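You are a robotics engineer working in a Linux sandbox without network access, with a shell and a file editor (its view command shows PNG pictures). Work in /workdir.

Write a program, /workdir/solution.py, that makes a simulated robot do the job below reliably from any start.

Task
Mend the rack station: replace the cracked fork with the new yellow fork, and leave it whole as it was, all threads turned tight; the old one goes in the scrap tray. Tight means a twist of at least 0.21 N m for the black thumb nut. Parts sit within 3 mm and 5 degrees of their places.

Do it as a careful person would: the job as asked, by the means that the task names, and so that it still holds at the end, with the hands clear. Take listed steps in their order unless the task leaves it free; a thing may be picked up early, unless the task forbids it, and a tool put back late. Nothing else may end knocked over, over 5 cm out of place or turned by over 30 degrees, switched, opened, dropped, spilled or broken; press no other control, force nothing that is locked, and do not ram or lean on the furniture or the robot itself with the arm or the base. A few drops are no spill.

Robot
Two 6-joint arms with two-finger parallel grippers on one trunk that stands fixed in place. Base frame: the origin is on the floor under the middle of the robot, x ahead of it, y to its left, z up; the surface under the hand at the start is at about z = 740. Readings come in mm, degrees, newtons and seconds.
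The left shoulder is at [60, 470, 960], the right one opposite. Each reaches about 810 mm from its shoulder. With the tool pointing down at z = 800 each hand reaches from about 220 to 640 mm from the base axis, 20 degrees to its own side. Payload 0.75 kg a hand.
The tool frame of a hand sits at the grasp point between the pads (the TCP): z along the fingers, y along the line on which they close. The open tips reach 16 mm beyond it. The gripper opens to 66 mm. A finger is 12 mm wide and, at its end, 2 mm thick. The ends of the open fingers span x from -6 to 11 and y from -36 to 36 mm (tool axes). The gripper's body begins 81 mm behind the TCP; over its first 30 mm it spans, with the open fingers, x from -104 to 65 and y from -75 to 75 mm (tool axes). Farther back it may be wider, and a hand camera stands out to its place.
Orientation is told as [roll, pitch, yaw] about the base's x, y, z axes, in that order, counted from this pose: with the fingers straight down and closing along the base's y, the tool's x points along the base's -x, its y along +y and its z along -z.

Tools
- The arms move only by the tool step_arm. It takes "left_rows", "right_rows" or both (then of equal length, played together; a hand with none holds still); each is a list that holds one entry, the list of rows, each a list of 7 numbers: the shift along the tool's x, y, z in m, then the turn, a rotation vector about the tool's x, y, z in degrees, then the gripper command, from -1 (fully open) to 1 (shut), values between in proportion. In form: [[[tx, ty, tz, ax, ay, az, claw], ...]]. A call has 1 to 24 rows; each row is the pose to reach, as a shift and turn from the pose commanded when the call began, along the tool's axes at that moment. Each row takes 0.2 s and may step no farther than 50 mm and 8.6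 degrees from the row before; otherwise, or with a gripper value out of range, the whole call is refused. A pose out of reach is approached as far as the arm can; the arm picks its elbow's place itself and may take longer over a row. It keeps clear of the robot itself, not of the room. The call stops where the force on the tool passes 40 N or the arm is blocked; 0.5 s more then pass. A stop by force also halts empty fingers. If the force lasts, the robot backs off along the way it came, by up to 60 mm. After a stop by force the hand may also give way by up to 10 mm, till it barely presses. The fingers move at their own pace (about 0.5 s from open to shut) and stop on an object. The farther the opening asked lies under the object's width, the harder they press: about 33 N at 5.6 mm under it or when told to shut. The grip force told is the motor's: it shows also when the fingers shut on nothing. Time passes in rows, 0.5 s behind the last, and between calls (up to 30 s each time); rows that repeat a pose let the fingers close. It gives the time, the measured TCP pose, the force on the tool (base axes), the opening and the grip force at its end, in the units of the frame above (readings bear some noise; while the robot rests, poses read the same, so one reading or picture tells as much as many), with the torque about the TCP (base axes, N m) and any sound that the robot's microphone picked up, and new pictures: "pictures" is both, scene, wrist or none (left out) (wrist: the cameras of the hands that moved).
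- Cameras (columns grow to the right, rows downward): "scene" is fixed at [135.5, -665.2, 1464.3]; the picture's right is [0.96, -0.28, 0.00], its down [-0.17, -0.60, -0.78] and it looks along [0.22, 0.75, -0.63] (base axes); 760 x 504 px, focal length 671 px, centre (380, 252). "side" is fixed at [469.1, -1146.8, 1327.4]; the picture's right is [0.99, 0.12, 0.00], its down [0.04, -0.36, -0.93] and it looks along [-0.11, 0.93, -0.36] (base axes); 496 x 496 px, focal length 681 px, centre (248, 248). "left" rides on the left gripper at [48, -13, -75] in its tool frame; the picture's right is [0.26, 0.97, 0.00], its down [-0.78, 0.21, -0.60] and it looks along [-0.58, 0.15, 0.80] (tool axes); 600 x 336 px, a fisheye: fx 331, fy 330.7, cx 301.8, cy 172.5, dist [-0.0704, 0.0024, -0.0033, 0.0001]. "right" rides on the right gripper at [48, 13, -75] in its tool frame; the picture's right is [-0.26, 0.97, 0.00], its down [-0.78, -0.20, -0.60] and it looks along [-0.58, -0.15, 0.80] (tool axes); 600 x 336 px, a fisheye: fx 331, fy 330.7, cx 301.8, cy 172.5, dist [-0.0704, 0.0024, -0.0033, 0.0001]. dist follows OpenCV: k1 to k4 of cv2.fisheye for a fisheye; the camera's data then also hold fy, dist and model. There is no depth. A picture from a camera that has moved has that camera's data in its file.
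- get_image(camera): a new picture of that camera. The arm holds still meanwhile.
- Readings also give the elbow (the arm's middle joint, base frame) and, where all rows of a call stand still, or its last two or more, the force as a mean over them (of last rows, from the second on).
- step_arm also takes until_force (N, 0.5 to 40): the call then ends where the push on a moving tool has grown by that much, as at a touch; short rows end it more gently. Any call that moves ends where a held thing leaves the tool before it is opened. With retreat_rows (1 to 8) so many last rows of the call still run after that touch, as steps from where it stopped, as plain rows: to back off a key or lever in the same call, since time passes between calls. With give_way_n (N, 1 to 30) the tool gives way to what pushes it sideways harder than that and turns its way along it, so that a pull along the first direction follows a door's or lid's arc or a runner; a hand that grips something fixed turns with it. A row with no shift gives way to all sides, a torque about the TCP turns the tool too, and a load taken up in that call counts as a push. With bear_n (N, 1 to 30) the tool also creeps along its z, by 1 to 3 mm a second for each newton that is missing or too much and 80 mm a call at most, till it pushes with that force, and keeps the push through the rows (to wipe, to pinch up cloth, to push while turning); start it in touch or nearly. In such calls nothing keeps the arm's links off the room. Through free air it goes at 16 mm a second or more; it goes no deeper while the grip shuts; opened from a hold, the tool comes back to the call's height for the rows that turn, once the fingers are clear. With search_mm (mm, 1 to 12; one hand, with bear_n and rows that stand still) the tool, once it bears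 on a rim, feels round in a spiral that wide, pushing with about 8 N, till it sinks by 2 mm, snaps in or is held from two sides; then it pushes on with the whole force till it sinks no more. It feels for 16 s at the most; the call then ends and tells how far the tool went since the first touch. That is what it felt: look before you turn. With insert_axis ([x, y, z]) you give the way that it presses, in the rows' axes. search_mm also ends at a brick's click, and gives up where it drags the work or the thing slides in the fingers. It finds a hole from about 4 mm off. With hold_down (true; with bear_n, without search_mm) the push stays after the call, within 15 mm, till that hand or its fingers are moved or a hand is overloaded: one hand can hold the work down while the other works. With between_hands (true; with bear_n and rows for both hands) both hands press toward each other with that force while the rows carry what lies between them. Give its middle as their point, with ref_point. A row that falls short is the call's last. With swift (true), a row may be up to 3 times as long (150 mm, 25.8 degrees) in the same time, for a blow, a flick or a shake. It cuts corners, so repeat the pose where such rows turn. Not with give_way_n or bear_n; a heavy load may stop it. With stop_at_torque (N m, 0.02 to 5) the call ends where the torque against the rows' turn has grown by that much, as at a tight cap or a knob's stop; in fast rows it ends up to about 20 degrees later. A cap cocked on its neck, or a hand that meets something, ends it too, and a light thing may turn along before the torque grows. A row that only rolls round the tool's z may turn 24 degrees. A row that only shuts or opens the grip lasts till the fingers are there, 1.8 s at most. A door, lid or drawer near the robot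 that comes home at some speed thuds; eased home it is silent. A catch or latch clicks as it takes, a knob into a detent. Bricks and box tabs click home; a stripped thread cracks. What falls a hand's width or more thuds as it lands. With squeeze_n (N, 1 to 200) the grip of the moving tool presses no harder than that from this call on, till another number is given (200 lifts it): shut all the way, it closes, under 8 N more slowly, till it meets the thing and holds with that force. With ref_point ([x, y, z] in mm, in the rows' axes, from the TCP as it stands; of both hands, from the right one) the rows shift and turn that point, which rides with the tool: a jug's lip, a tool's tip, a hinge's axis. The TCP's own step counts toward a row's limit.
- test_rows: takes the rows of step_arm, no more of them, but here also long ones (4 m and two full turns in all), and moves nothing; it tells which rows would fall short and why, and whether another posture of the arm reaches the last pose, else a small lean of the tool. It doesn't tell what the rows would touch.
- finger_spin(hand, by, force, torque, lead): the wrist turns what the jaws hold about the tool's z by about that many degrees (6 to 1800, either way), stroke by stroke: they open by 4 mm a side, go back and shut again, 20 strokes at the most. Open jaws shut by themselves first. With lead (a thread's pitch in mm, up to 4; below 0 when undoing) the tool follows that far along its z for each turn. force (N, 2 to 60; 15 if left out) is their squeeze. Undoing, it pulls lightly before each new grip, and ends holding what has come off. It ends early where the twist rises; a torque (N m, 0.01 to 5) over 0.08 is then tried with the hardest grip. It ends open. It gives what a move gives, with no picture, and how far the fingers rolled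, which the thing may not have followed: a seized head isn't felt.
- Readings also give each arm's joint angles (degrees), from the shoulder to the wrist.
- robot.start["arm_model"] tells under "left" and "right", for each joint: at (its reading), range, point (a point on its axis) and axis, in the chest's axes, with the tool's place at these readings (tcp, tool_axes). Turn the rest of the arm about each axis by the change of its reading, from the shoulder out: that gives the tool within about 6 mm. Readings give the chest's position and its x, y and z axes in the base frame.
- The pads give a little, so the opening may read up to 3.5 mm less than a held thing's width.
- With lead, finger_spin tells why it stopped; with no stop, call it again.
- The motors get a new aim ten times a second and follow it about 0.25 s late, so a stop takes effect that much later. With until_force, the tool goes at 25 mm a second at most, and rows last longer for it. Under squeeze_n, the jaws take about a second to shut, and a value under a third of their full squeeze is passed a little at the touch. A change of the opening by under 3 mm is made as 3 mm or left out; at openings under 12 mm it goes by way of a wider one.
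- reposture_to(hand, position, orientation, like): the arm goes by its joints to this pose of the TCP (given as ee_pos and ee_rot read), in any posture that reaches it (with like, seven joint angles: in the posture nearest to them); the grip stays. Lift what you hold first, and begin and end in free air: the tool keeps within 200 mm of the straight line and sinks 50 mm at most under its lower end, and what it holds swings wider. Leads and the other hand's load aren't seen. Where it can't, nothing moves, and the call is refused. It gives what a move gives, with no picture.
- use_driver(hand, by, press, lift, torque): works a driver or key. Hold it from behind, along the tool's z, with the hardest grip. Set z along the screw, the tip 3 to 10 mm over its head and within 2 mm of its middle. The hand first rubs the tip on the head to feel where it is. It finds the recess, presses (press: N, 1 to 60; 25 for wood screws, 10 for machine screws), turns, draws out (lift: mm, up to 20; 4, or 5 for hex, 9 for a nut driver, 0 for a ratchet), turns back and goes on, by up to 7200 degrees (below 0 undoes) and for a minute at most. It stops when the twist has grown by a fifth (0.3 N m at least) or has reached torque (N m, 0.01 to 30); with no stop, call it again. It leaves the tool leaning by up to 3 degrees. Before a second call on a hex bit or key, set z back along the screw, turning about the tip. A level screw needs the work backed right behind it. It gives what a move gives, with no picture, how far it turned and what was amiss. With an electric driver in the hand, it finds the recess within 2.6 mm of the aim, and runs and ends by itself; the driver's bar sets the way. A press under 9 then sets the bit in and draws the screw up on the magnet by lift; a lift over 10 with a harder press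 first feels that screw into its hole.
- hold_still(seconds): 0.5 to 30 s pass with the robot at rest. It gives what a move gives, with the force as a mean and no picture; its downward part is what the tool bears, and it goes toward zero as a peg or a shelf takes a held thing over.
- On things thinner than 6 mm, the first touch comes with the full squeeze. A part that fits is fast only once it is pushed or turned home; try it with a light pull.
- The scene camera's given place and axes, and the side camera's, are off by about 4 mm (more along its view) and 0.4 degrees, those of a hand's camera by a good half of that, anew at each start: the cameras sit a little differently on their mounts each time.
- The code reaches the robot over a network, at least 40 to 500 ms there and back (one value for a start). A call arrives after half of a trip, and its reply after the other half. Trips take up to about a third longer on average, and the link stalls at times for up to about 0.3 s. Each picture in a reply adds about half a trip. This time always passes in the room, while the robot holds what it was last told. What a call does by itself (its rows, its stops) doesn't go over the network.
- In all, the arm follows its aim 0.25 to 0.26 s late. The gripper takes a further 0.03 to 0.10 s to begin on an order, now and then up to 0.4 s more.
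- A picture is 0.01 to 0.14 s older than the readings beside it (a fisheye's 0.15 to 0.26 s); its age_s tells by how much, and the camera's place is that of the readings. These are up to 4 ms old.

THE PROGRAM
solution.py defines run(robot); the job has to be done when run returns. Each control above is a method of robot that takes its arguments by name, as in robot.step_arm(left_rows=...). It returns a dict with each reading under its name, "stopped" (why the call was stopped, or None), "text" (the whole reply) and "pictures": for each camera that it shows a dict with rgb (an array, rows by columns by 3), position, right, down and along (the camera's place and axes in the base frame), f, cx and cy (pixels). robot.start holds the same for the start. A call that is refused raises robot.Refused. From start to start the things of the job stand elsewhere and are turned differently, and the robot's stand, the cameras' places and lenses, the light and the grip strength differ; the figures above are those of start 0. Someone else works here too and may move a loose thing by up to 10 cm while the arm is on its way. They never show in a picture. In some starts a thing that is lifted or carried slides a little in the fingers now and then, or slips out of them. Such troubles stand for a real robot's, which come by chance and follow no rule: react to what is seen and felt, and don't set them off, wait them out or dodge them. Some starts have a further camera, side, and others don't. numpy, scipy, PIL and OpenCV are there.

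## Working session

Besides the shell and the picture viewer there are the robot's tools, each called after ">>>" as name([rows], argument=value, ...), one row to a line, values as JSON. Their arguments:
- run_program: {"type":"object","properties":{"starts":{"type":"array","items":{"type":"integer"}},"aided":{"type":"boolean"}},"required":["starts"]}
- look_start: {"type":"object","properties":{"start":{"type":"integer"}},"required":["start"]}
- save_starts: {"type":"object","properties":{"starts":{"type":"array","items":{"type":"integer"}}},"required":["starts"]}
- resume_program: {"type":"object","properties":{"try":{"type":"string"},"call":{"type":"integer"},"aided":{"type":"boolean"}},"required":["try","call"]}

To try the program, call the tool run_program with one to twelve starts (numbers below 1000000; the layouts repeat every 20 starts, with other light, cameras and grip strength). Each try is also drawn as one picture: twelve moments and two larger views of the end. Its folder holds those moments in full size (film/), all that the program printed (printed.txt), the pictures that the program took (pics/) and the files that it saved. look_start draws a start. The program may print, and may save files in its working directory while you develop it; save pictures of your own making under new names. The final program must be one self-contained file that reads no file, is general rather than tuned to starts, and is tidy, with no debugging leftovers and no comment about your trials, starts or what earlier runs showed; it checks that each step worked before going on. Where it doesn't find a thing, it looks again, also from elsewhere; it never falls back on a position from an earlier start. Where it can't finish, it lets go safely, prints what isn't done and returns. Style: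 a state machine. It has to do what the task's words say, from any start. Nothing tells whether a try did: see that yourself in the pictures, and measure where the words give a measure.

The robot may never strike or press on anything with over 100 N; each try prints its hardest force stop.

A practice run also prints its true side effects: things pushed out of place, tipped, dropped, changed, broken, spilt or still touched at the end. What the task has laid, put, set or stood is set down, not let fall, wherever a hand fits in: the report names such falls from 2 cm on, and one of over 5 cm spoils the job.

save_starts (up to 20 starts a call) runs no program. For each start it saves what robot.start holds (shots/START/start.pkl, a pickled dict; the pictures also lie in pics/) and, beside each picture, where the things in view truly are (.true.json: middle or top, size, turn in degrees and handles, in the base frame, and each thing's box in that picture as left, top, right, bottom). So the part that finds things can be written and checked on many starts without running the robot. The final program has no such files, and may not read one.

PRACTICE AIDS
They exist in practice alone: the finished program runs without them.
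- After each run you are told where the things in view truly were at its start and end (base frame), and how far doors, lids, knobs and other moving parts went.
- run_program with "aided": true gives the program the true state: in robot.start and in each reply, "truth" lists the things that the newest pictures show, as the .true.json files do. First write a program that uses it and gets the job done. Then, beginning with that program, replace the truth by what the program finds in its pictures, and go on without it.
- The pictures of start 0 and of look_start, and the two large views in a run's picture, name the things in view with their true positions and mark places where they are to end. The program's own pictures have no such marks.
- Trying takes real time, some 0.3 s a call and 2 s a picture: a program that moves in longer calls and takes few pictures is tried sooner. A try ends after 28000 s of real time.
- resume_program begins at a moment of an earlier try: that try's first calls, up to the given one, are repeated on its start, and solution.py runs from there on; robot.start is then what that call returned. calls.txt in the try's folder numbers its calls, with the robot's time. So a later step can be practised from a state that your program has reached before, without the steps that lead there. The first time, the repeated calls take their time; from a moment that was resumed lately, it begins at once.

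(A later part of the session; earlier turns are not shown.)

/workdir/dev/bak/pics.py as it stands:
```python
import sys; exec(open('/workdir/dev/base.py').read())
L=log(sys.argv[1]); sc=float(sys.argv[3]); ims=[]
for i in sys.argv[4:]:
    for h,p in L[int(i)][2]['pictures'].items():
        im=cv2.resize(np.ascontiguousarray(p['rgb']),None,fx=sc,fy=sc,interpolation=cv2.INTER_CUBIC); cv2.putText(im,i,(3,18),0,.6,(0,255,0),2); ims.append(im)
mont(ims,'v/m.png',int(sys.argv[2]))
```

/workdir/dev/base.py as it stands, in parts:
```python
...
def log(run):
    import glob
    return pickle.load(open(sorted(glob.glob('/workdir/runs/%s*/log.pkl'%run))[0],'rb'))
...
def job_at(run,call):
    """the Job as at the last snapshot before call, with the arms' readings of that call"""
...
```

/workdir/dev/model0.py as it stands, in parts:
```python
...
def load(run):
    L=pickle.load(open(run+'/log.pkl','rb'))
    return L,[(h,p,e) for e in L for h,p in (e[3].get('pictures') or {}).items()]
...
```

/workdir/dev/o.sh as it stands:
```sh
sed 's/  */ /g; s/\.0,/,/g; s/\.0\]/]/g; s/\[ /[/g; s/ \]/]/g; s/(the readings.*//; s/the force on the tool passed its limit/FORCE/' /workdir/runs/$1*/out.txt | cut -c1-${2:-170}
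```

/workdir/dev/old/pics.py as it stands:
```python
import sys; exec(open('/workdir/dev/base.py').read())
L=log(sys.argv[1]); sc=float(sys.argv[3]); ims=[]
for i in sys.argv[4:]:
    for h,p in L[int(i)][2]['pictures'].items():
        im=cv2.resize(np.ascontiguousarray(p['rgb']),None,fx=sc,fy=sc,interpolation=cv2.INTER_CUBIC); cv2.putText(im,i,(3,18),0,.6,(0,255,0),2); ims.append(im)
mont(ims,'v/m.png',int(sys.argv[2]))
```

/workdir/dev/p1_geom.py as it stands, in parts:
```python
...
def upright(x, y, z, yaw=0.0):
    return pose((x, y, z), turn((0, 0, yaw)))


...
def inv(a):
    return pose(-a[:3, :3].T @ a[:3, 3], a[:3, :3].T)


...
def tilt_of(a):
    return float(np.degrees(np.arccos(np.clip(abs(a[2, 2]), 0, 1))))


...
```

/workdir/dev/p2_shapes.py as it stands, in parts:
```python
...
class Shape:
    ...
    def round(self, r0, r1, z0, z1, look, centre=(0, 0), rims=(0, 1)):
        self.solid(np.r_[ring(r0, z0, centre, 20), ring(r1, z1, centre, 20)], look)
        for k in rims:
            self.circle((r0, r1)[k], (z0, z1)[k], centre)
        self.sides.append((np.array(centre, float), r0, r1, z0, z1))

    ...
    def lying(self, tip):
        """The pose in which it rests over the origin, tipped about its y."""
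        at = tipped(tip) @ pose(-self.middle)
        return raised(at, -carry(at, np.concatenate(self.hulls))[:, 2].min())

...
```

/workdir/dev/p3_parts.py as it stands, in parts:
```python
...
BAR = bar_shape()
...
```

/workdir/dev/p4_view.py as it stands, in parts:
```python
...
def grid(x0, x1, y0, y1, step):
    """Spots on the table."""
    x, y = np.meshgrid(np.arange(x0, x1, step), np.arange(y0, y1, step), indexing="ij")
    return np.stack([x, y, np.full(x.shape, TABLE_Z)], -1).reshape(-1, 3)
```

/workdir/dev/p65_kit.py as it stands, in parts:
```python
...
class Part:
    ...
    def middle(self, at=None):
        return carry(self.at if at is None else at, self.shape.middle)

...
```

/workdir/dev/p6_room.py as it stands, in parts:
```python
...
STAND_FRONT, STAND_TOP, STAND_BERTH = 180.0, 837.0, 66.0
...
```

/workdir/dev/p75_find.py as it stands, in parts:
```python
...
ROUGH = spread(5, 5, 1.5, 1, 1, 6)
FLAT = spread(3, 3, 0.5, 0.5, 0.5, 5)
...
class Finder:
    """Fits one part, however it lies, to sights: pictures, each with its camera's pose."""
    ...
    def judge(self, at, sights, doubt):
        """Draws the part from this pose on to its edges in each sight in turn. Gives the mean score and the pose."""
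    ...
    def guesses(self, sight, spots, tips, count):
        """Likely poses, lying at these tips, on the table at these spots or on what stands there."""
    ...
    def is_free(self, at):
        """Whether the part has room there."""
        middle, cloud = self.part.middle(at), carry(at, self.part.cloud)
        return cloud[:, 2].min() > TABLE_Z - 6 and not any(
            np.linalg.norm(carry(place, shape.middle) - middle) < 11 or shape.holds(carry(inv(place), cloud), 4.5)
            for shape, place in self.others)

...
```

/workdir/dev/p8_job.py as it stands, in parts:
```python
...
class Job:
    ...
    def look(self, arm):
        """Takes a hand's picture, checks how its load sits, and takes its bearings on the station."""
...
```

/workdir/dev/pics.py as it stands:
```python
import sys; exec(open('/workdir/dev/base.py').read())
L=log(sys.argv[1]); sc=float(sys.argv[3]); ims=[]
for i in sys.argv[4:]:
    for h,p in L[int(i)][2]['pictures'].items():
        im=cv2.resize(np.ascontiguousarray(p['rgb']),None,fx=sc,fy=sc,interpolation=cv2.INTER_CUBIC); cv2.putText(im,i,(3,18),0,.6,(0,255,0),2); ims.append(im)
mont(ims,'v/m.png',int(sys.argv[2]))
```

>>> run_program(starts=[34,40,44,46,47,48], aided=true)

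```text
start 34: the program ran to its end; ended at 1002 s after 388 calls; force stops 1, the hardest at 41 N; side effects: none; picture: runs/042_start34/film.png
truly, at the start (base frame, mm): yellow fork middle [430.0, 118.0, 747.0], turned 133.0 degrees; clamp bar middle [505.0, -110.0, 830.0], turned -90.0 degrees; empty tool holder middle [445.0, -110.0, 831.0], turned -90.0 degrees; black thumb nut middle [505.0, -62.0, 845.0], turned -90.0 degrees; black thumb nut middle [505.0, -158.0, 845.0], turned -90.0 degrees; cracked fork middle [475.0, -110.0, 817.0], turned -90.0 degrees; fork scrap top [490.0, -310.0, 744.0], turned -90.0 degrees; scrap tray middle [490.0, -310.0, 752.0], turned -90.0 degrees; flange disc middle [405.0, -480.0, 744.0], turned -90.0 degrees; long sanding strip middle [510.0, -480.0, 763.0], turned 0.0 degrees; rack station leaflet middle [687.0, -110.0, 873.0], turned -90.0 degrees; long sanding strip middle [510.0, -518.0, 763.0], turned 0.0 degrees
truly, at the end (base frame, mm): yellow fork middle [476.0, -109.0, 817.0], turned -90.0 degrees; clamp bar middle [416.0, -185.0, 752.0], turned -115.0 degrees; empty tool holder middle [325.0, -394.0, 802.0], turned -91.0 degrees; black thumb nut middle [390.0, -152.0, 749.0], turned 32.0 degrees; black thumb nut middle [433.0, -216.0, 755.0], turned -103.0 degrees; cracked fork middle [485.0, -309.0, 751.0], turned -90.0 degrees; fork scrap top [490.0, -309.0, 744.0], turned -90.0 degrees; flange disc middle [405.0, -480.0, 744.0], turned -90.0 degrees; scrap tray middle [490.0, -309.0, 752.0], turned -90.0 degrees; flange disc middle [405.0, -570.0, 744.0], turned -90.0 degrees; long sanding strip middle [510.0, -480.0, 763.0], turned 0.0 degrees; long sanding strip middle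 [510.0, -518.0, 763.0], turned 0.0 degrees; long sanding strip middle [510.0, -556.0, 763.0], turned 0.0 degrees
set_down: the right nut has left the hand
set_down: the clamp bar has left the hand
approach: the right arm was stopped
choose: no hand can move the clamp bar
choose: no hand can move the clamp bar
choose: no hand can move the clamp bar
not done: the clamp bar is not on its seat
not done: the left nut is not on its seat
not done: the right nut is not on its seat
not done: the tool holder is not on its seat
not done: the right nut is not tight
not done: the left nut is not tight

start 40: the program ran to its end; ended at 2020 s after 957 calls; force stops 0; side effects: none; picture: runs/042_start40/film.png
truly, at the start (base frame, mm): yellow fork middle [335.0, 98.0, 747.0], turned 46.0 degrees; clamp bar middle [455.0, -10.0, 830.0], turned -90.0 degrees; empty tool holder middle [395.0, -10.0, 831.0], turned -90.0 degrees; black thumb nut middle [455.0, 38.0, 845.0], turned -90.0 degrees; black thumb nut middle [455.0, -58.0, 845.0], turned -90.0 degrees; cracked fork middle [425.0, -10.0, 817.0], turned -90.0 degrees; fork scrap top [440.0, -210.0, 744.0], turned -90.0 degrees; rack station leaflet middle [637.0, -10.0, 873.0], turned -90.0 degrees; scrap tray middle [440.0, -210.0, 752.0], turned -90.0 degrees; flange disc middle [355.0, -380.0, 744.0], turned -90.0 degrees
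truly, at the end (base frame, mm): yellow fork middle [425.0, -11.0, 817.0], turned -89.0 degrees; clamp bar middle [456.0, -11.0, 830.0], turned -90.0 degrees; empty tool holder middle [396.0, -11.0, 831.0], turned -89.0 degrees; black thumb nut middle [455.0, 38.0, 845.0], turned 132.0 degrees; black thumb nut middle [455.0, -58.0, 846.0], turned -107.0 degrees; cracked fork middle [439.0, -209.0, 751.0], turned -90.0 degrees; fork scrap top [440.0, -210.0, 744.0], turned -90.0 degrees; flange disc middle [355.0, -380.0, 744.0], turned -90.0 degrees; flange disc middle [355.0, -470.0, 744.0], turned -90.0 degrees; long sanding strip middle [460.0, -380.0, 763.0], turned 0.0 degrees; long sanding strip middle [460.0, -418.0, 763.0], turned 0.0 degrees; slotted hub middle [345.0, -560.0, 758.0], turned -90.0 degrees; long sanding strip middle [460.0, -456.0, 763.0], turned 0.0 degrees; scrap tray middle [440.0, -210.0, 752.0], turned -90.0 degrees; long sanding strip middle [460.0, -494.0, 763.0], turned 0.0 degrees; long strip rack middle [460.0, -475.0, 747.0], turned -90.0 degrees
set_down: the tool holder has left the hand
set_down: the right nut has left the hand
set_down: the left nut has left the hand
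approach: the left nut is not where it was
approach: the left nut is not where it was

start 44: the program ran to its end; ended at 601 s after 289 calls; force stops 0; side effects: none; picture: runs/042_start44/film.png
truly, at the start (base frame, mm): yellow fork middle [355.0, 196.0, 747.0], turned 100.0 degrees; clamp bar middle [405.0, -10.0, 830.0], turned -90.0 degrees; empty tool holder middle [345.0, -10.0, 831.0], turned -90.0 degrees; black thumb nut middle [405.0, 38.0, 845.0], turned -90.0 degrees; black thumb nut middle [405.0, -58.0, 845.0], turned -90.0 degrees; cracked fork middle [375.0, -10.0, 817.0], turned -90.0 degrees; fork scrap top [390.0, -210.0, 744.0], turned -90.0 degrees; scrap tray middle [390.0, -210.0, 752.0], turned -90.0 degrees; rack station leaflet middle [587.0, -10.0, 873.0], turned -90.0 degrees; flange disc middle [305.0, -380.0, 744.0], turned -90.0 degrees; long sanding strip middle [410.0, -380.0, 763.0], turned 0.0 degrees
truly, at the end (base frame, mm): yellow fork middle [355.0, 196.0, 747.0], turned 100.0 degrees; clamp bar middle [405.0, -10.0, 830.0], turned -90.0 degrees; empty tool holder middle [194.0, -140.0, 763.0], turned -5.0 degrees; black thumb nut middle [405.0, 38.0, 845.0], turned -90.0 degrees; black thumb nut middle [325.0, -221.0, 753.0], turned -164.0 degrees; cracked fork middle [375.0, -10.0, 817.0], turned -90.0 degrees; fork scrap top [383.0, -218.0, 744.0], turned -89.0 degrees; scrap tray middle [383.0, -218.0, 752.0], turned -89.0 degrees; flange disc middle [305.0, -380.0, 744.0], turned -90.0 degrees; long sanding strip middle [410.0, -380.0, 763.0], turned 0.0 degrees; long sanding strip middle [410.0, -418.0, 763.0], turned 0.0 degrees; long sanding strip middle [410.0, -456.0, 763.0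], turned 0.0 degrees; flange disc middle [305.0, -470.0, 744.0], turned -90.0 degrees; long strip rack middle [410.0, -475.0, 747.0], turned -90.0 degrees; long sanding strip middle [410.0, -494.0, 763.0], turned 0.0 degrees; long sanding strip middle [410.0, -532.0, 763.0], turned 0.0 degrees
set_down: the tool holder has left the hand
set_down: the right nut has left the hand
set_down: the right nut does not come to stand
set_down: the right nut does not come to stand
set_down: the right nut does not come to stand
set_down: the right nut does not come to stand
set_down: the right nut does not come to stand
set_down: there is no room for the right nut
set_down: there is no room for the right nut
set_down: there is no room for the right nut
set_down: there is no room for the right nut
set_down: there is no room for the right nut
set_down: there is no room for the right nut
set_down: there is no room for the right nut
set_down: there is no room for the right nut
set_down: there is no room for the right nut
set_down: there is no room for the right nut
set_down: there is no room for the right nut
set_down: there is no room for the right nut
set_down: there is no room for the right nut
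set_down: there is no room for the right nut
set_down: there is no room for the right nut
set_down: there is no room for the right nut
set_down: there is no room for the right nut
set_down: there is no room for the right nut
set_down: there is no room for the right nut
set_down: there is no room for the right nut
set_down: there is no room for the right nut
not done: the cracked fork is not in the scrap tray
not done: the yellow fork is not on its seat
not done: the right nut is not on its seat
not done: the tool holder is not on its seat
not done: the right nut is not tight

start 46: the program ran to its end; ended at 2243 s after 966 calls; force stops 0; side effects: none; picture: runs/042_start46/film.png
truly, at the start (base frame, mm): yellow fork middle [417.0, 292.0, 747.0], turned -12.0 degrees; clamp bar middle [455.0, 90.0, 830.0], turned -90.0 degrees; empty tool holder middle [395.0, 90.0, 831.0], turned -90.0 degrees; black thumb nut middle [455.0, 138.0, 845.0], turned -90.0 degrees; black thumb nut middle [455.0, 42.0, 845.0], turned -90.0 degrees; cracked fork middle [425.0, 90.0, 817.0], turned -90.0 degrees; fork scrap top [440.0, -110.0, 744.0], turned -90.0 degrees; scrap tray middle [440.0, -110.0, 752.0], turned -90.0 degrees; flange disc middle [355.0, -280.0, 744.0], turned -90.0 degrees; long sanding strip middle [460.0, -280.0, 763.0], turned 0.0 degrees; long sanding strip middle [460.0, -318.0, 763.0], turned 0.0 degrees; rack station leaflet middle [637.0, 90.0, 873.0], turned -90.0 degrees; long sanding strip middle [460.0, -356.0, 763.0], turned 0.0 degrees; flange disc middle [355.0, -370.0, 744.0], turned -90.0 degrees; long strip rack middle [460.0, -375.0, 747.0], turned -90.0 degrees; long sanding strip middle [460.0, -394.0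, 763.0], turned 0.0 degrees
truly, at the end (base frame, mm): yellow fork middle [425.0, 90.0, 817.0], turned -90.0 degrees; clamp bar middle [455.0, 89.0, 830.0], turned -90.0 degrees; empty tool holder middle [396.0, 90.0, 831.0], turned -91.0 degrees; black thumb nut middle [455.0, 138.0, 845.0], turned -22.0 degrees; black thumb nut middle [455.0, 42.0, 846.0], turned -6.0 degrees; cracked fork middle [437.0, -109.0, 751.0], turned -75.0 degrees; fork scrap top [440.0, -110.0, 744.0], turned -90.0 degrees; flange disc middle [355.0, -370.0, 744.0], turned -90.0 degrees; flange disc middle [355.0, -280.0, 744.0], turned -90.0 degrees; slotted hub middle [345.0, -460.0, 758.0], turned -90.0 degrees; long sanding strip middle [460.0, -318.0, 763.0], turned 0.0 degrees; long sanding strip middle [460.0, -356.0, 763.0], turned 0.0 degrees; long sanding strip middle [460.0, -280.0, 763.0], turned 0.0 degrees; long sanding strip middle [460.0, -394.0, 763.0], turned 0.0 degrees; long strip rack middle [460.0, -375.0, 747.0], turned -90.0 degrees; long sanding strip middle [460.0, -432.0, 763.0], turned 0.0 degrees
grasp: the tool holder has left the hand
set_down: the left nut has left the hand
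lower_on: the left nut does not go on
lower_on: the left nut does not go on
set_down: the left nut is not where it was put
approach: the left nut is not where it was

start 47: the program ran to its end; ended at 1569 s after 755 calls; force stops 0; side effects: none; picture: runs/042_start47/film.png
truly, at the start (base frame, mm): yellow fork middle [398.0, 127.0, 747.0], turned -159.0 degrees; clamp bar middle [455.0, -60.0, 830.0], turned -90.0 degrees; empty tool holder middle [395.0, -60.0, 831.0], turned -90.0 degrees; black thumb nut middle [455.0, -12.0, 845.0], turned -90.0 degrees; black thumb nut middle [455.0, -108.0, 845.0], turned -90.0 degrees; cracked fork middle [425.0, -60.0, 817.0], turned -90.0 degrees; fork scrap top [351.0, -102.0, 744.0], turned -177.0 degrees; scrap tray middle [351.0, -102.0, 752.0], turned -177.0 degrees; rack station leaflet middle [606.0, -107.0, 873.0], turned -89.0 degrees; long sanding strip middle [460.0, -430.0, 763.0], turned 0.0 degrees; flange disc middle [355.0, -430.0, 744.0], turned -90.0 degrees; long sanding strip middle [460.0, -468.0, 763.0], turned 0.0 degrees; long sanding strip middle [460.0, -506.0, 763.0], turned 0.0 degrees; flange disc middle [355.0, -520.0, 744.0], turned -90.0 degrees; long strip rack middle [460.0, -525.0, 747.0], turned -90.0 degrees; long sanding strip middle [460.0, -544.0, 763.0], turned 0.0 degrees
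truly, at the end (base frame, mm): yellow fork middle [425.0, -60.0, 817.0], turned -90.0 degrees; clamp bar middle [455.0, -61.0, 830.0], turned -90.0 degrees; empty tool holder middle [396.0, -60.0, 831.0], turned -90.0 degrees; black thumb nut middle [455.0, -12.0, 845.0], turned 1.0 degrees; black thumb nut middle [455.0, -108.0, 846.0], turned -28.0 degrees; cracked fork middle [351.0, -94.0, 751.0], turned -150.0 degrees; fork scrap top [351.0, -102.0, 744.0], turned -177.0 degrees; flange disc middle [355.0, -430.0, 744.0], turned -90.0 degrees; long sanding strip middle [460.0, -430.0, 763.0], turned 0.0 degrees; flange disc middle [355.0, -520.0, 744.0], turned -90.0 degrees; long sanding strip middle [460.0, -468.0, 763.0], turned 0.0 degrees; scrap tray middle [351.0, -102.0, 752.0], turned -177.0 degrees; long sanding strip middle [460.0, -506.0, 763.0], turned 0.0 degrees; slotted hub middle [345.0, -610.0, 758.0], turned -90.0 degrees; long sanding strip middle [460.0, -544.0, 763.0], turned 0.0 degrees; long strip rack middle [460.0, -525.0, 747.0], turned -90.0 degrees
set_down: the clamp bar has left the hand
set_down: the clamp bar has left the hand

start 48: the program ran to its end; ended at 1613 s after 688 calls; force stops 0; side effects: none; picture: runs/042_start48/film.png
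truly, at the start (base frame, mm): yellow fork middle [399.0, 42.0, 747.0], turned -124.0 degrees; clamp bar middle [405.0, -110.0, 830.0], turned -90.0 degrees; empty tool holder middle [345.0, -110.0, 831.0], turned -90.0 degrees; black thumb nut middle [405.0, -62.0, 845.0], turned -90.0 degrees; black thumb nut middle [405.0, -158.0, 845.0], turned -90.0 degrees; cracked fork middle [375.0, -110.0, 817.0], turned -90.0 degrees; fork scrap top [390.0, -310.0, 744.0], turned -90.0 degrees; scrap tray middle [390.0, -310.0, 752.0], turned -90.0 degrees; long sanding strip middle [410.0, -480.0, 763.0], turned 0.0 degrees; flange disc middle [305.0, -480.0, 744.0], turned -90.0 degrees; rack station leaflet middle [587.0, -110.0, 873.0], turned -90.0 degrees; long sanding strip middle [410.0, -518.0, 763.0], turned 0.0 degrees; long sanding strip middle [410.0, -556.0, 763.0], turned 0.0 degrees; flange disc middle [305.0, -570.0, 744.0], turned -90.0 degrees
truly, at the end (base frame, mm): yellow fork middle [375.0, -110.0, 817.0], turned -90.0 degrees; clamp bar middle [406.0, -111.0, 830.0], turned -90.0 degrees; empty tool holder middle [194.0, -312.0, 761.0], turned -1.0 degrees; black thumb nut middle [405.0, -62.0, 845.0], turned -64.0 degrees; black thumb nut middle [405.0, -158.0, 846.0], turned 30.0 degrees; cracked fork middle [388.0, -310.0, 751.0], turned -92.0 degrees; fork scrap top [390.0, -310.0, 744.0], turned -90.0 degrees; scrap tray middle [390.0, -310.0, 752.0], turned -90.0 degrees; flange disc middle [305.0, -480.0, 744.0], turned -90.0 degrees; long sanding strip middle [410.0, -480.0, 763.0], turned 0.0 degrees; long sanding strip middle [410.0, -518.0, 763.0], turned 0.0 degrees; flange disc middle [305.0, -570.0, 744.0], turned -90.0 degrees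; long sanding strip middle [410.0, -556.0, 763.0], turned 0.0 degrees; long strip rack middle [410.0, -575.0, 747.0], turned -90.0 degrees; long sanding strip middle [410.0, -594.0, 763.0], turned 0.0 degrees; slotted hub middle [295.0, -660.0, 758.0], turned -90.0 degrees
set_down: the tool holder has left the hand
search: the tool holder is nowhere to be seen
lower_on: the left nut has left the hand
choose: no hand can move the tool holder
choose: no hand can move the tool holder
not done: the tool holder is not on its seat
```

```bash
cd /workdir; for s in 34 44 48; do echo "---- $s"; sh dev/o.sh 042_start$s | grep -v "hint.*None" | grep -v "RECOVER\|no room" | head -70; done
```

```text
---- 34
9 == the tool holder right grip [0] ~0 542 SEAT -> TABLE [-179.9 -285.] t=17
39 == the right nut right grip [] ~0 557 SEAT -> TABLE [-90. -90.] t=85
95 DROP the right nut at [-70 -79 49]
97 SETBACK Setback('the right nut has left the hand')
99 SEARCH
104 hint 1 (array([-71, -81, 9]), 0) 3s
113 ident 3 0.82 [-71 -80 9] tip 0 true-belief [1 1 0] yaw 0 tilt 0/0 8s
113 FOUND the right nut TABLE
113 truth []
113 == the left nut right grip [] ~5 597 SEAT -> TABLE [-120. -45.] t=264
181 == the clamp bar right grip [3] ~14 551 SEAT -> TABLE [-165. -75.] t=421
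211 DROP the clamp bar at [-121 -53 77]
213 SETBACK Setback('the clamp bar has left the hand')
215 SEARCH
222 shows the right nut ['0.00/0', '0.02/87'] MISSING
222 truth ['clamp bar [-89 -75 12] yaw -115 tilt 90', 'black thumb nut [-72 -106 15] yaw -103 tilt 90']
222 SEARCH
229 hint 3 (array([78, -135, 11]), 91) 9s
236 ident 3 0.45 [78 -132 14] tip 90 true-belief [-168 58 -3] yaw -25 tilt 90/90 23s
239 FOUND the clamp bar ASTRAY
239 truth ['clamp bar [-89 -75 12] yaw -115 tilt 90', 'black thumb nut [-72 -106 15] yaw -103 tilt 90']
239 cpu 67.26
239 SEARCH
243 shows the clamp bar ['0.00/0', '0.53/74'] 
243 hint 1 (array([-120, -48, 28]), 0) 3s
251 ident 3 0.14 [-118 -63 25] tip 179 true-belief [4 22 -17] yaw 0 tilt 0/1 10s
254 hint 4 (array([-185, -267, 10]), 0) 4s
260 ident 3 0.56 [-176 -277 13] tip 90 true-belief [105 171 2] yaw 0 tilt 90/90 9s
262 hint 5 (array([-72, -103, 7]), 0) 5s
279 ident 3 0.48 [-72 -107 14] tip 92 true-belief [0 1 0] yaw 0 tilt 90/88 11s
279 FOUND the right nut ASTRAY
279 truth ['clamp bar [-89 -75 12] yaw -115 tilt 90', 'black thumb nut [-72 -106 15] yaw -103 tilt 90']
279 cpu 56.41
279 == the clamp bar right grip lay 50 leans 0 40 ~90 434 ASTRAY -> TABLE [-107.3 -86.] t=739
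293 bar 0.74 177 [4.7 -0. -0.4] 
294 ! stopped in row 5 (right hand): FORCE at 41 N (the reading 
294 SETBACK Setback('the right arm was stopped')
296 == the cracked fork right grip [0] ~20 517 SEAT -> TRAY [11. -195.7] t=784
318 tray 1.00 35 [0. -5.4 -0.4] 
325 == the yellow fork left grip [4] ~32 660 TABLE -> TABLE [-181.1 75.] t=847
330 new 0.65 115 [-0.6 3.2 -0.5] [-0.4 0.2 -3.2 -0.8 -0.4 -0.]
348 == the yellow fork right grip [1] ~18 519 TABLE -> SEAT [0. 0.] t=901
362 LOWER_ON
374 held 0.90 189 [-1.5 -0.1 5.8 0.2 -0.6 -0.1] true-belief [0 0 0] yaw 0 tilt 1/1
383 placed [0.5 0.5 0. 0. 0. -0.1] true-belief [1 0 0] yaw 0 tilt 0/0
383 SETBACK DeadEnd('no hand can move the clamp bar')
383 SETBACK DeadEnd('no hand can move the clamp bar')
383 SETBACK DeadEnd('no hand can move the clamp bar')
383 RETIRE
388 END t=1002 setbacks 30 ['the clamp bar', 'the left nut', 'the right nut', 'the tool holder']
---- 44
10 == the tool holder right grip [0] ~0 551 SEAT -> TABLE [-149.9 -285.1] t=19
30 DROP the tool holder at [-127 -45 15]
32 SETBACK Setback('the tool holder has left the hand')
34 SEARCH
55 hint 5 (array([-211, -128, 21]), 90) 16s
60 ident 3 0.55 [-211 -130 23] tip 90 true-belief [1 0 0] yaw 15 tilt 90/90 14s
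60 FOUND the tool holder ASTRAY
60 truth ['empty tool holder [-211 -130 23] yaw -5 tilt 90', 'scrap tray [-15 -200 12] yaw -90 tilt 0']
60 cpu 83.23
60 == the right nut right grip [] ~0 545 SEAT -> TABLE [-90. -90.] t=197
119 DROP the right nut at [-89 -89 31]
121 SETBACK Setback('the right nut has left the hand')
123 SEARCH
129 shows the tool holder ['0.54/376', '0.48/177'] 
129 hint 1 (array([-54, -79, 14]), 90) 3s
137 see l 0.73 534 [6.1 4.3 -4.4 0.9 0.1 0.7]
137 ident 3 0.83 [-47 -84 10] tip 180 true-belief [0 1 -1] yaw 0 tilt 180/0 11s
137 FOUND the right nut ASTRAY
137 truth ['empty tool holder [-211 -130 23] yaw -5 tilt 90', 'black thumb nut [-48 -83 9] yaw -126 tilt 180', 'scrap tray [-15 -200 12] yaw -90 tilt 0']
137 == the right nut right grip lay 95 leans 48 37 ~48 522 ASTRAY -> TABLE [-85.2 -98.2] t=400
142 nut 0.00 0 None 
156 ! out of reach
157 ! out of reach
158 ! out of reach
159 ! out of reach
160 ! out of reach
161 ! out of reach
162 ! out of reach
163 ! out of reach
164 ! out of reach
165 ! out of reach
166 ! out of reach
167 ! out of reach
169 ! out of reach
171 ! out of reach
172 ! out of reach
172 SETBACK Setback('the right nut does not come to stand')
173 ! out of reach
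175 ! out of reach
176 ! out of reach
177 ! out of reach
178 ! out of reach
179 ! out of reach
180 ! out of reach
181 ! out of reach
182 ! out of reach
183 ! out of reach
185 ! out of reach
187 ! out of reach
188 ! out of reach
188 SETBACK Setback('the right nut does not come to stand')
189 ! out of reach
191 ! out of reach
192 ! out of reach
193 ! out of reach
194 ! out of reach
195 ! out of reach
196 ! out of reach
198 ! out of reach
200 ! out of reach
201 ! out of reach
201 SETBACK Setback('the right nut does not come to stand')
202 ! out of reach
204 ! out of reach
205 ! out of reach
206 ! out of reach
207 ! out of reach
208 ! out of reach
209 ! out of reach
210 ! out of reach
---- 48
9 == the tool holder right grip [0] ~0 473 SEAT -> TABLE [-149.1 -285.5] t=14
28 DROP the tool holder at [-154 -111 20]
30 SETBACK Setback('the tool holder has left the hand')
32 SEARCH
83 see l 0.77 244 [-5.2 -2.1 -3.3 0.1 0.2 0.3]
85 SETBACK DeadEnd('the tool holder is nowhere to be seen')
85 truth ['empty tool holder [-211 -202 21] yaw -1 tilt 90']
85 SEARCH
94 hint 2 (array([-212, -204, 19]), 89) 11s
97 ident 2 0.53 [-212 -203 20] tip 89 true-belief [1 2 1] yaw -1 tilt 90/89 12s
101 FOUND the tool holder ASTRAY
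101 truth ['empty tool holder [-211 -202 21] yaw -1 tilt 90']
101 cpu 92.68
101 == the right nut right grip [] ~0 478 SEAT -> TABLE [-89.7 -90.3] t=425
167 == the left nut right grip [] ~0 546 SEAT -> TABLE [-134.9 -45.4] t=609
241 == the clamp bar left grip [4] ~28 591 SEAT -> TABLE [-0.8 255.] t=763
270 see l 0.79 75 [2.3 1.2 -0.7 0.7 -0.5 0.7]
279 bar 0.80 200 [3.1 -0.3 0.2] 
279 == the cracked fork right grip [0] ~20 450 SEAT -> TRAY [12.9 -200.8] t=846
308 == the yellow fork left grip [4] ~32 620 TABLE -> TABLE [-92.4 74.8] t=906
312 new 0.96 122 [2.6 -1. -0.2] [0.5 -0.4 -1. -0.2 0.1 -0.1]
340 == the yellow fork right grip [0] ~20 450 TABLE -> SEAT [0. 0.] t=974
356 LOWER_ON
376 placed [0.6 0.1 0. -0. -0. 0.2] true-belief [-1 0 0] yaw -0 tilt 0/0
376 == the clamp bar left grip [4] ~28 591 TABLE -> SEAT [0. 0.] t=1042
392 LOWER_ON
417 placed [1.2 -0.6 0. -0. -0. -0.1] true-belief [0 0 0] yaw 0 tilt 0/0
417 == the left nut right grip [0] ~0 550 TABLE -> SEAT [-0. 48.] t=1118
429 LOWER_ON
430 DROP the left nut at [-125 -44 44]
432 SETBACK Setback('the left nut has left the hand')
434 SEARCH
440 hint 1 (array([-128, -45, 9]), 0) 3s
460 ident 3 0.83 [-128 -46 9] tip 0 true-belief [1 1 0] yaw 0 tilt 0/0 9s
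460 FOUND the left nut TABLE
460 truth ['empty tool holder [-211 -202 21] yaw -1 tilt 90']
460 == the left nut right grip [0] ~0 550 TABLE -> SEAT [-0. 48.] t=1203
480 LOWER_ON
502 placed [0.1 -0.1 8. 0. -0. 0.] true-belief [0 0 -1] yaw 0 tilt 0/0
502 == the left nut right grip [] ~0 546 SEAT -> SEAT [-0. 48.] t=1285
510 RUN_DOWN
540 == the right nut right grip [0] ~0 482 TABLE -> SEAT [-0. -48.] t=1360
559 LOWER_ON
578 placed [0. -0.2 8. 0. -0. -0.] true-belief [0 0 0] yaw 0 tilt 0/0
578 == the right nut right grip [] ~0 478 SEAT -> SEAT [-0. -48.] t=1415
586 RUN_DOWN
628 == the left nut right grip [] ~0 546 SEAT -> SEAT [-0. 48.] t=1514
635 TIGHTEN
663 == the right nut right grip [] ~0 478 SEAT -> SEAT [-0. -48.] t=1580
670 TIGHTEN
686 SETBACK DeadEnd('no hand can move the tool holder')
686 SETBACK DeadEnd('no hand can move the tool holder')
686 RETIRE
688 END t=1613 setbacks 29 ['the tool holder']
```

```bash
cd /workdir && cat dev/tr.py; grep -H -B1 -A1 -i "left the" runs/03[2-6]*/out.txt runs/040*/out.txt | sed 's/  */ /g' | cut -c1-190 | head -50
```

```text
# python dev/tr.py RUN side name a b
import pickle,sys,glob,numpy as np
L=pickle.load(open(glob.glob('/workdir/runs/%s/log.pkl'%sys.argv[1])[0],'rb')); s=sys.argv[2]
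for i in range(int(sys.argv[4]),int(sys.argv[5])+1):
    n,k,r=L[i]
    t=[([int(x) for x in t['centre']],int(t['yaw']),t['tilt']) for t in r.get('truth',[]) if sys.argv[3] in t['name']]
    if n=='step_arm' and s+'_rows' in k:
        tx=r['text']; j=tx.find('out of reach')
        print(i,r['time_s'],len(k[s+'_rows'][0]),r[s+'_ee_pos'],r[s+'_finger_gap'],r.get('sound') or '',*t,*(r[s+'_joint angles'],tx[j+46:j+170].split('\n')[0]) if j>0 else '')
runs/032_start5/out.txt-182 RECOVER
runs/032_start5/out.txt:183 ! stopped in row 11 (left hand): the held thing left the tool; the commanded pose is now the 
runs/032_start5/out.txt:183 SETBACK Setback('the clamp bar has left the hand')
runs/032_start5/out.txt-183 RECOVER
--
runs/034_start9/out.txt-243 LOWER_ON
runs/034_start9/out.txt:244 ! stopped in row 6 (left hand): the held thing left the tool; the commanded pose is now the 
runs/034_start9/out.txt:244 SETBACK Setback('the yellow fork has left the hand')
runs/034_start9/out.txt-244 RECOVER
--
runs/035_start17/out.txt-11 == the tool holder left grip [0] ~0 532 SEAT -> TABLE [ 28.2 270.2] t=17
runs/035_start17/out.txt:28 SETBACK Setback('the tool holder has left the hand')
runs/035_start17/out.txt-28 RECOVER
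--
runs/035_start21/out.txt-290 == the left nut left grip [3] ~24 503 TABLE -> SEAT [ 0. 48.] t=659
runs/035_start21/out.txt:303 ! stopped in row 7 (left hand): the held thing left the tool; the commanded pose is now the 
runs/035_start21/out.txt:303 SETBACK Setback('the left nut has left the hand')
runs/035_start21/out.txt-303 RECOVER
--
runs/035_start21/out.txt-321 LOWER_ON
runs/035_start21/out.txt:323 ! stopped in row 3 (left hand): the held thing left the tool; the commanded pose is now the 
runs/035_start21/out.txt:323 SETBACK Setback('the left nut has left the hand')
runs/035_start21/out.txt-323 RECOVER
--
runs/040_start21/out.txt-208 == the clamp bar left grip [2] ~14 581 SEAT -> TABLE [-59.4 225.2] t=510
runs/040_start21/out.txt:235 ! stopped in row 11 (left hand): the held thing left the tool; the commanded pose is now the 
runs/040_start21/out.txt:235 SETBACK Setback('the clamp bar has left the hand')
runs/040_start21/out.txt-235 RECOVER
--
runs/040_start21/out.txt-258 == the clamp bar left grip [2] ~14 581 SEAT -> TABLE [-59.4 225.2] t=635
runs/040_start21/out.txt:272 ! stopped in row 10 (left hand): the held thing left the tool; the commanded pose is now the 
runs/040_start21/out.txt:272 SETBACK Setback('the clamp bar has left the hand')
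runs/040_start21/out.txt-272 RECOVER
--
runs/040_start9/out.txt-225 == the cracked fork right grip [0] ~20 525 SEAT -> TRAY [ 10.6 -200. ] t=478
runs/040_start9/out.txt:242 ! stopped in row 6 (right hand): the held thing left the tool; the commanded pose is now the 
runs/040_start9/out.txt:242 SETBACK Setback('the cracked fork has left the hand')
runs/040_start9/out.txt-242 RECOVER
```

```bash
cd /workdir && python dev/tr.py 035_start17 left holder 20 32; echo; python dev/tr.py 040_start21 left clamp 230 237;  python dev/tr.py 040_start21 left clamp 268 274; echo; python dev/tr.py 040_start9 right cracked 238 244; echo;  python dev/tr.py 042_start48 right holder 24 32; sh dev/o.sh 040_start17 | head; sh dev/o.sh 040_start21 | sed -n 1,40p
```

```text
21 39.7 2 [344.2, 35.8, 842.3] 29.7  ([344, 41, 831], -89, 0)
23 41.7 5 [340.3, 35.5, 842.4] 29.4  ([340, 41, 831], -89, 0)
24 43.6 6 [331.2, 35.7, 842.5] 29.4  ([331, 41, 831], -89, 0)
25 45.4 6 [324.5, 36.8, 842.3] 29.4  ([325, 42, 831], -88, 0)
26 47.2 6 [315.7, 37.5, 841.2] 29.4  ([315, 43, 830], -88, 4)
27 49.0 6 [305.9, 35.8, 842.6] 29.4  ([307, 48, 805], -89, 1)
28 50.9 6 [300.8, 37.8, 841.5] 21.8  ([303, 48, 803], -88, 3)
29 52.1 2 [297.3, 35.8, 844.0] 66.0  ([301, 51, 803], -88, 0)
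30 54.5 9 [297.3, 36.4, 893.7] 66.0  ([301, 51, 802], -88, 0)
31 59.6 22 [229.9, 341.4, 1032.5] 66.0  ([301, 51, 802], -88, 0)

230 554.8 15 [455.3, -6.4, 848.7] 39.9  ([455, -10, 830], -90, 0)
231 558.8 15 [452.4, -5.3, 845.0] 39.9  ([455, -10, 830], -90, 0)
232 562.8 15 [454.3, -7.3, 846.2] 39.9  ([455, -10, 830], -90, 0)
233 564.4 2 [454.2, -7.4, 846.1] 23.4  ([456, -10, 830], -90, 0)
235 568.2 13 [453.9, -7.7, 883.2] 0.0  ([455, -9, 830], -90, 0)
236 569.7 2 [453.3, -6.6, 881.8] 39.9  ([455, -9, 830], -90, 0)
237 572.4 9 [452.1, -4.8, 925.6] 39.9  ([455, -9, 830], -90, 0)
268 684.6 15 [453.5, -6.6, 844.8] 39.9  ([455, -9, 830], -90, 0)
269 688.6 15 [453.6, -7.7, 847.3] 39.9  ([455, -9, 830], -90, 0)
270 690.1 2 [453.3, -6.6, 844.9] 23.4  ([455, -9, 830], -90, 0)
272 693.8 13 [453.0, -5.8, 882.8] 0.0  ([455, -9, 830], -90, 0)
273 695.4 2 [452.3, -5.3, 881.8] 39.9  ([455, -9, 830], -90, 0)
274 698.2 9 [452.1, -3.5, 933.6] 39.9  ([455, -9, 830], -90, 0)

238 509.3 2 [386.4, 1.0, 832.7] 55.2  ([375, -10, 817], -90, 0)
240 512.4 9 [386.5, 0.9, 853.2] 55.2  ([375, -10, 838], -90, 0)
242 515.2 7 [387.5, 0.9, 893.0] 0.0  ([309, -2, 747], -94, 0)
243 516.9 2 [386.9, 0.0, 893.0] 65.8  ([309, -2, 747], -94, 0)
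244 519.5 9 [386.8, -0.3, 946.4] 65.8  ([309, -2, 747], -94, 0)

24 47.4 6 [303.9, -106.0, 840.2] 29.6  ([301, -111, 827], -89, 1)
25 49.1 6 [293.9, -106.3, 840.0] 29.6  ([291, -111, 827], -89, 1)
26 50.9 6 [285.8, -105.6, 842.1] 29.6  ([282, -111, 829], -89, 1)
27 52.7 6 [276.8, -105.8, 841.4] 29.6  ([273, -111, 828], -89, 1)
29 57.9 15 [269.0, -236.1, 845.3] 0.0  ([193, -315, 761], -8, 102)
30 58.8 2 [269.0, -236.2, 845.3] 0.0  ([193, -315, 761], -8, 102)
31 60.4 2 [268.7, -236.9, 845.6] 66.0  ([193, -315, 761], -8, 102)
32 62.6 8 [271.1, -242.0, 899.2] 66.0  ([193, -315, 761], -8, 102)
10 == the tool holder left grip [0] ~0 532 SEAT -> TABLE [28.4 270.2] t=16
30 held 0.66 213 [-8.2 1.1 -0. -0.9 -7.6 -0.4] true-belief [0 0 1] yaw -0 tilt 9/9
48 == the right nut right grip [] ~0 577 SEAT -> TABLE [-134.4 -105.8] t=87
117 == the left nut left grip [] ~0 534 SEAT -> TABLE [-16. 164.9] t=219
186 == the clamp bar left grip [0] ~0 567 SEAT -> TABLE [-91.5 254.5] t=356
219 see l 0.00 22 [0. 0. 0. 0. 0. 0.]
221 see l 0.08 24 [0. 0. 0. 0. 0. 0.]
227 == the cracked fork right grip [4] ~32 549 SEAT -> TRAY [11.9 -203.8] t=424
250 tray 1.00 16 [0. 2.6 -0.4] 
257 == the yellow fork left grip [7] ~10 532 TABLE -> SEAT [0. 0.] t=479
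10 == the tool holder left grip [3] ~20 515 SEAT -> TABLE [30.7 269.9] t=19
52 == the right nut right grip [] ~0 579 SEAT -> TABLE [-150.4 -164.6] t=119
128 == the left nut left grip [] ~0 588 SEAT -> TABLE [15.4 150.] t=306
208 == the clamp bar left grip [2] ~14 581 SEAT -> TABLE [-59.4 225.2] t=510
235 ! stopped in row 11 (left hand): the held thing left the tool; the commanded pose is now the 
235 SETBACK Setback('the clamp bar has left the hand')
235 RECOVER
237 SEARCH
245 shows the cracked fork ['0.51/272', '0.55/265'] 
245 hint 1 (array([0, 0, 91]), 1) 5s
258 ident 3 0.73 [0 0 89] tip 0 true-belief [0 0 0] yaw -0 tilt 0/0 25s
258 FOUND the clamp bar SEAT
258 truth []
258 cpu 33.76
258 == the clamp bar left grip [2] ~14 581 SEAT -> TABLE [-59.4 225.2] t=635
272 ! stopped in row 10 (left hand): the held thing left the tool; the commanded pose is now the 
272 SETBACK Setback('the clamp bar has left the hand')
272 RECOVER
274 SEARCH
283 shows the cracked fork ['0.52/272', '0.57/267'] 
283 hint 1 (array([0, 0, 90]), 1) 5s
295 ident 3 0.72 [0 0 89] tip 0 true-belief [0 0 0] yaw -0 tilt 0/0 18s
295 FOUND the clamp bar SEAT
295 truth []
295 cpu 26.95
295 == the clamp bar left grip [4] ~28 544 SEAT -> TABLE [-149.5 180.4] t=760
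335 == the cracked fork right grip [0] ~20 557 SEAT -> TRAY [11.9 -201.] t=865
367 == the yellow fork left grip [4] ~32 548 TABLE -> SEAT [0. 0.] t=939
380 LOWER_ON
407 placed [0.6 -0.3 0. 0. -0. -0.1] true-belief [-1 -1 0] yaw 0 tilt 0/0
407 == the clamp bar left grip [4] ~28 544 TABLE -> SEAT [0. 0.] t=1024
424 LOWER_ON
453 placed [1. -0.3 0. -0. -0. 0.2] true-belief [0 -1 0] yaw -0 tilt 0/0
453 == the left nut left grip [3] ~24 503 TABLE -> SEAT [0. 48.] t=1121
472 LOWER_ON
495 held 0.84 60 [0.5 -0. -0.1 -0.1 2.6 0.] true-belief [-1 0 0] yaw 0 tilt 4/2
506 placed [-0.1 1.1 8. 0. -0. -0.] true-belief [0 -1 0] yaw 0 tilt 0/0
506 == the left nut left grip [] ~0 588 SEAT -> SEAT [0. 48.] t=1230
514 RUN_DOWN
546 == the right nut right grip [2] ~24 494 TABLE -> SEAT [0. -48.] t=1327
```

```bash
cd /workdir && python dev/tr.py 042_start44 right thumb 138 162 | cut -c1-330; python - <<'E'
import pickle
st=pickle.load(open('/workdir/runs/042_start44/snaps.pkl','rb'))['start']; print(st['arm_model']['right']['range'])
E
```

```text
140 424.5 15 [344.3, -93.9, 827.0] 43.7  ([405, 38, 845], -90, 0) ([357, -93, 749], -126, 180)
141 425.8 2 [344.5, -93.6, 827.1] 43.7  ([405, 38, 845], -90, 0) ([357, -93, 749], -126, 180)
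143 429.0 8 [345.9, -94.5, 784.7] 43.7  ([405, 38, 845], -90, 0) ([357, -93, 749], -126, 180)
145 431.9 6 [344.7, -95.2, 762.4] 43.7  ([405, 38, 845], -90, 0) ([357, -93, 749], -126, 180)
147 436.5 15 [342.4, -94.7, 760.5] 43.7  ([405, 38, 845], -90, 0) ([357, -93, 749], -126, 180)
148 440.4 15 [342.5, -95.8, 760.8] 43.7  ([405, 38, 845], -90, 0) ([357, -93, 749], -126, 180)
149 441.8 2 [342.7, -95.0, 761.1] 28.8  ([405, 38, 845], -90, 0) ([357, -92, 750], -127, 179)
151 445.4 10 [342.7, -93.4, 790.1] 28.8  ([405, 38, 845], -90, 0) ([357, -91, 778], -126, 179)
153 448.9 8 [342.7, -92.7, 849.2] 28.8  ([405, 38, 845], -90, 0) ([357, -90, 837], -126, 179)
154 450.7 5 [341.2, -94.9, 847.4] 28.8  ([405, 38, 845], -90, 0) ([355, -92, 836], -116, 173)
155 452.6 5 [340.5, -96.1, 841.5] 28.8  ([405, 38, 845], -90, 0) ([355, -92, 831], -110, 169)
156 454.9 20 [334.8, -97.0, 840.7] 28.8  ([405, 38, 845], -90, 0) ([348, -89, 832], -81, 144) [54.6, 20.9, 0.0, 132.6, -175.4, 30.2, 133.9] : row 7 (row 7: joint 4 at its end (1 is at the shoulder); short by 2.0 mm and 8.0 degrees)
157 456.6 24 [332.7, -99.3, 839.1] 28.8  ([405, 38, 845], -90, 0) ([345, -92, 830], -90, 159) [54.5, 20.1, 0.0, 132.3, -175.5, 26.5, 153.1] : row 4 (row 4: joint 4 at its end (1 is at the shoulder); short by 3.0 mm and 7.0 degrees)
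158 458.1 24 [337.7, -95.8, 849.3] 28.8  ([405, 38, 845], -90, 0) ([350, -88, 840], -97, 168) [54.3, 18.7, 0.0, 131.0, -174.9, 23.9, 165.6] : row 3 (row 3: joint 4 at its end (1 is at the shoulder); short by 2.0 mm and 7.0 degrees)
159 459.4 24 [341.1, -93.5, 858.9] 28.8  ([405, 38, 845], -90, 0) ([353, -85, 849], -103, 172) [54.0, 17.3, 0.0, 130.0, -175.0, 21.4, 174.9] : row 2 (row 2: joint 4, 6 at its end (1 is at the shoulder); short by 1.0 mm and 5.0 degrees)
160 460.5 24 [341.2, -93.3, 859.9] 28.8  ([405, 38, 845], -90, 0) ([353, -85, 850], -103, 172) [54.0, 17.2, 0.0, 129.9, -175.0, 21.3, 175.0] : row 1 (row 1: joint 4, 6 at its end (1 is at the shoulder); short by 6.0 mm and 8.0 degrees)
161 461.6 24 [342.1, -93.8, 860.3] 28.8  ([405, 38, 845], -90, 0) ([354, -86, 851], -103, 172) [53.8, 17.1, 0.0, 129.8, -175.3, 21.0, 175.2] : row 1 (row 1: joint 4, 6 at its end (1 is at the shoulder); short by 11.0 mm and 8.0 degrees)
162 462.7 24 [345.2, -94.3, 863.8] 28.8  ([405, 38, 845], -90, 0) ([357, -86, 854], -104, 173) [53.4, 16.5, 0.0, 129.3, -176.0, 19.4, 175.6] : row 1 (row 1: joint 4, 6 at its end (1 is at the shoulder); short by 3.0 mm and 4.0 degrees)
[[-175.0, 175.0], [-104.0, 70.0], [0.0, 0.0], [2.0, 178.0], [-175.0, 175.0], [-105.0, 126.0], [-175.0, 175.0]]
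```

```bash
cd /workdir && cat > dev/ims.py <<'E'
import sys; exec(open('/workdir/dev/base.py').read())
L=log(sys.argv[1]); print(*[i for i in range(int(sys.argv[2]),int(sys.argv[3])+1) if L[i] and L[i][0]=='get_image'])
E
python dev/pics.py 042_start34 3 0.85 $(python dev/ims.py 042_start34 223 228) $(python dev/ims.py 042_start34 230 236) $(python dev/ims.py 042_start34 290 294|cut -d' ' -f1)
```

```text
(no output)
```

View /workdir/v/m.png

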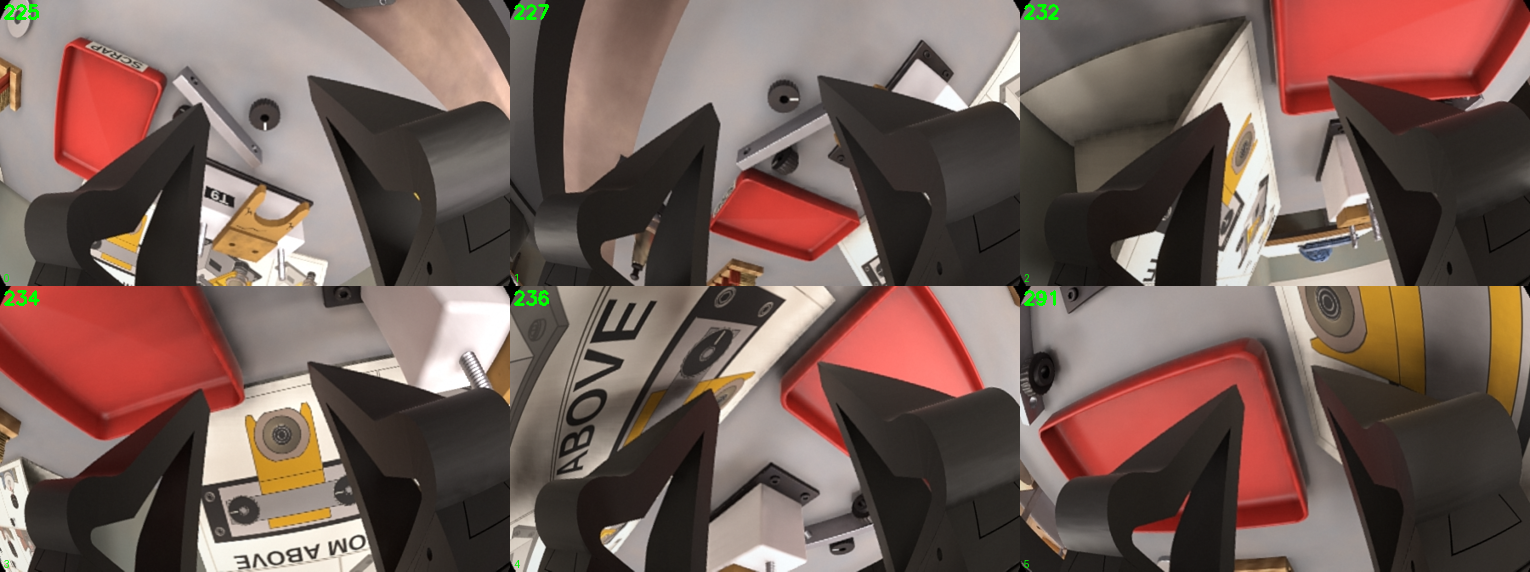

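```bash
cd /workdir && cat > /tmp/a.py <<'E'
exec(open('/workdir/dev/base.py').read())
import time
RR='042_start34'; S=[]
for c in (218,221,225,227):
    L=log(RR)
    while L[c][0]!='get_image': c+=1
    J,st=job_at(RR,c); arm=J.arms[L[c][1]['camera']=='right']; S.append((J.look(arm),arm.camera)); print(c)
part=J.kit.bar; F=Finder(part,J.kit,J.station)
at=J.station@upright(-89,-75,0,-25)@BAR.lying(90)
x,y=J.station[:2,3]; spots = grid(max(x - 260, STAND_FRONT), x + 130, y - 420, y + 320, 4)
for s in S:
    print('true',F.judge(at,[s],ROUGH)[0]); t0=time.time()
    for g in F.guesses(s,spots,part.lies[:2],8):
        sc,a=F.judge(g,[s],ROUGH)
        if sc>.4: print('  ',(inv(J.station)@np.r_[part.middle(a),1]).round()[:3],round(tilt_of(a)),round(sc,2),F.is_free(a))
    print(time.time()-t0)
print(F.judge(at,S[2:],FLAT)[0],F.judge(at,S,FLAT)[0])
E
python /tmp/a.py
```

```text
219
222
225
227
true 0.8203600550727336
   [-19.  21.   8.] 1 0.8 False
   [-19.   4.   8.] 1 0.81 False
6.934662818908691
true 0.8783162480696257
   [-90. -76.  12.] 89 0.84 True
6.720571756362915
true 0.8239489712149247
   [-19.  22.   8.] 0 0.79 False
   [-20.   0.   8.] 1 0.82 False
6.927220106124878
true 0.8799601040527054
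   [-90. -77.  12.] 89 0.84 True
7.192230463027954
0.8477221883252969 0.8476199812430474
```

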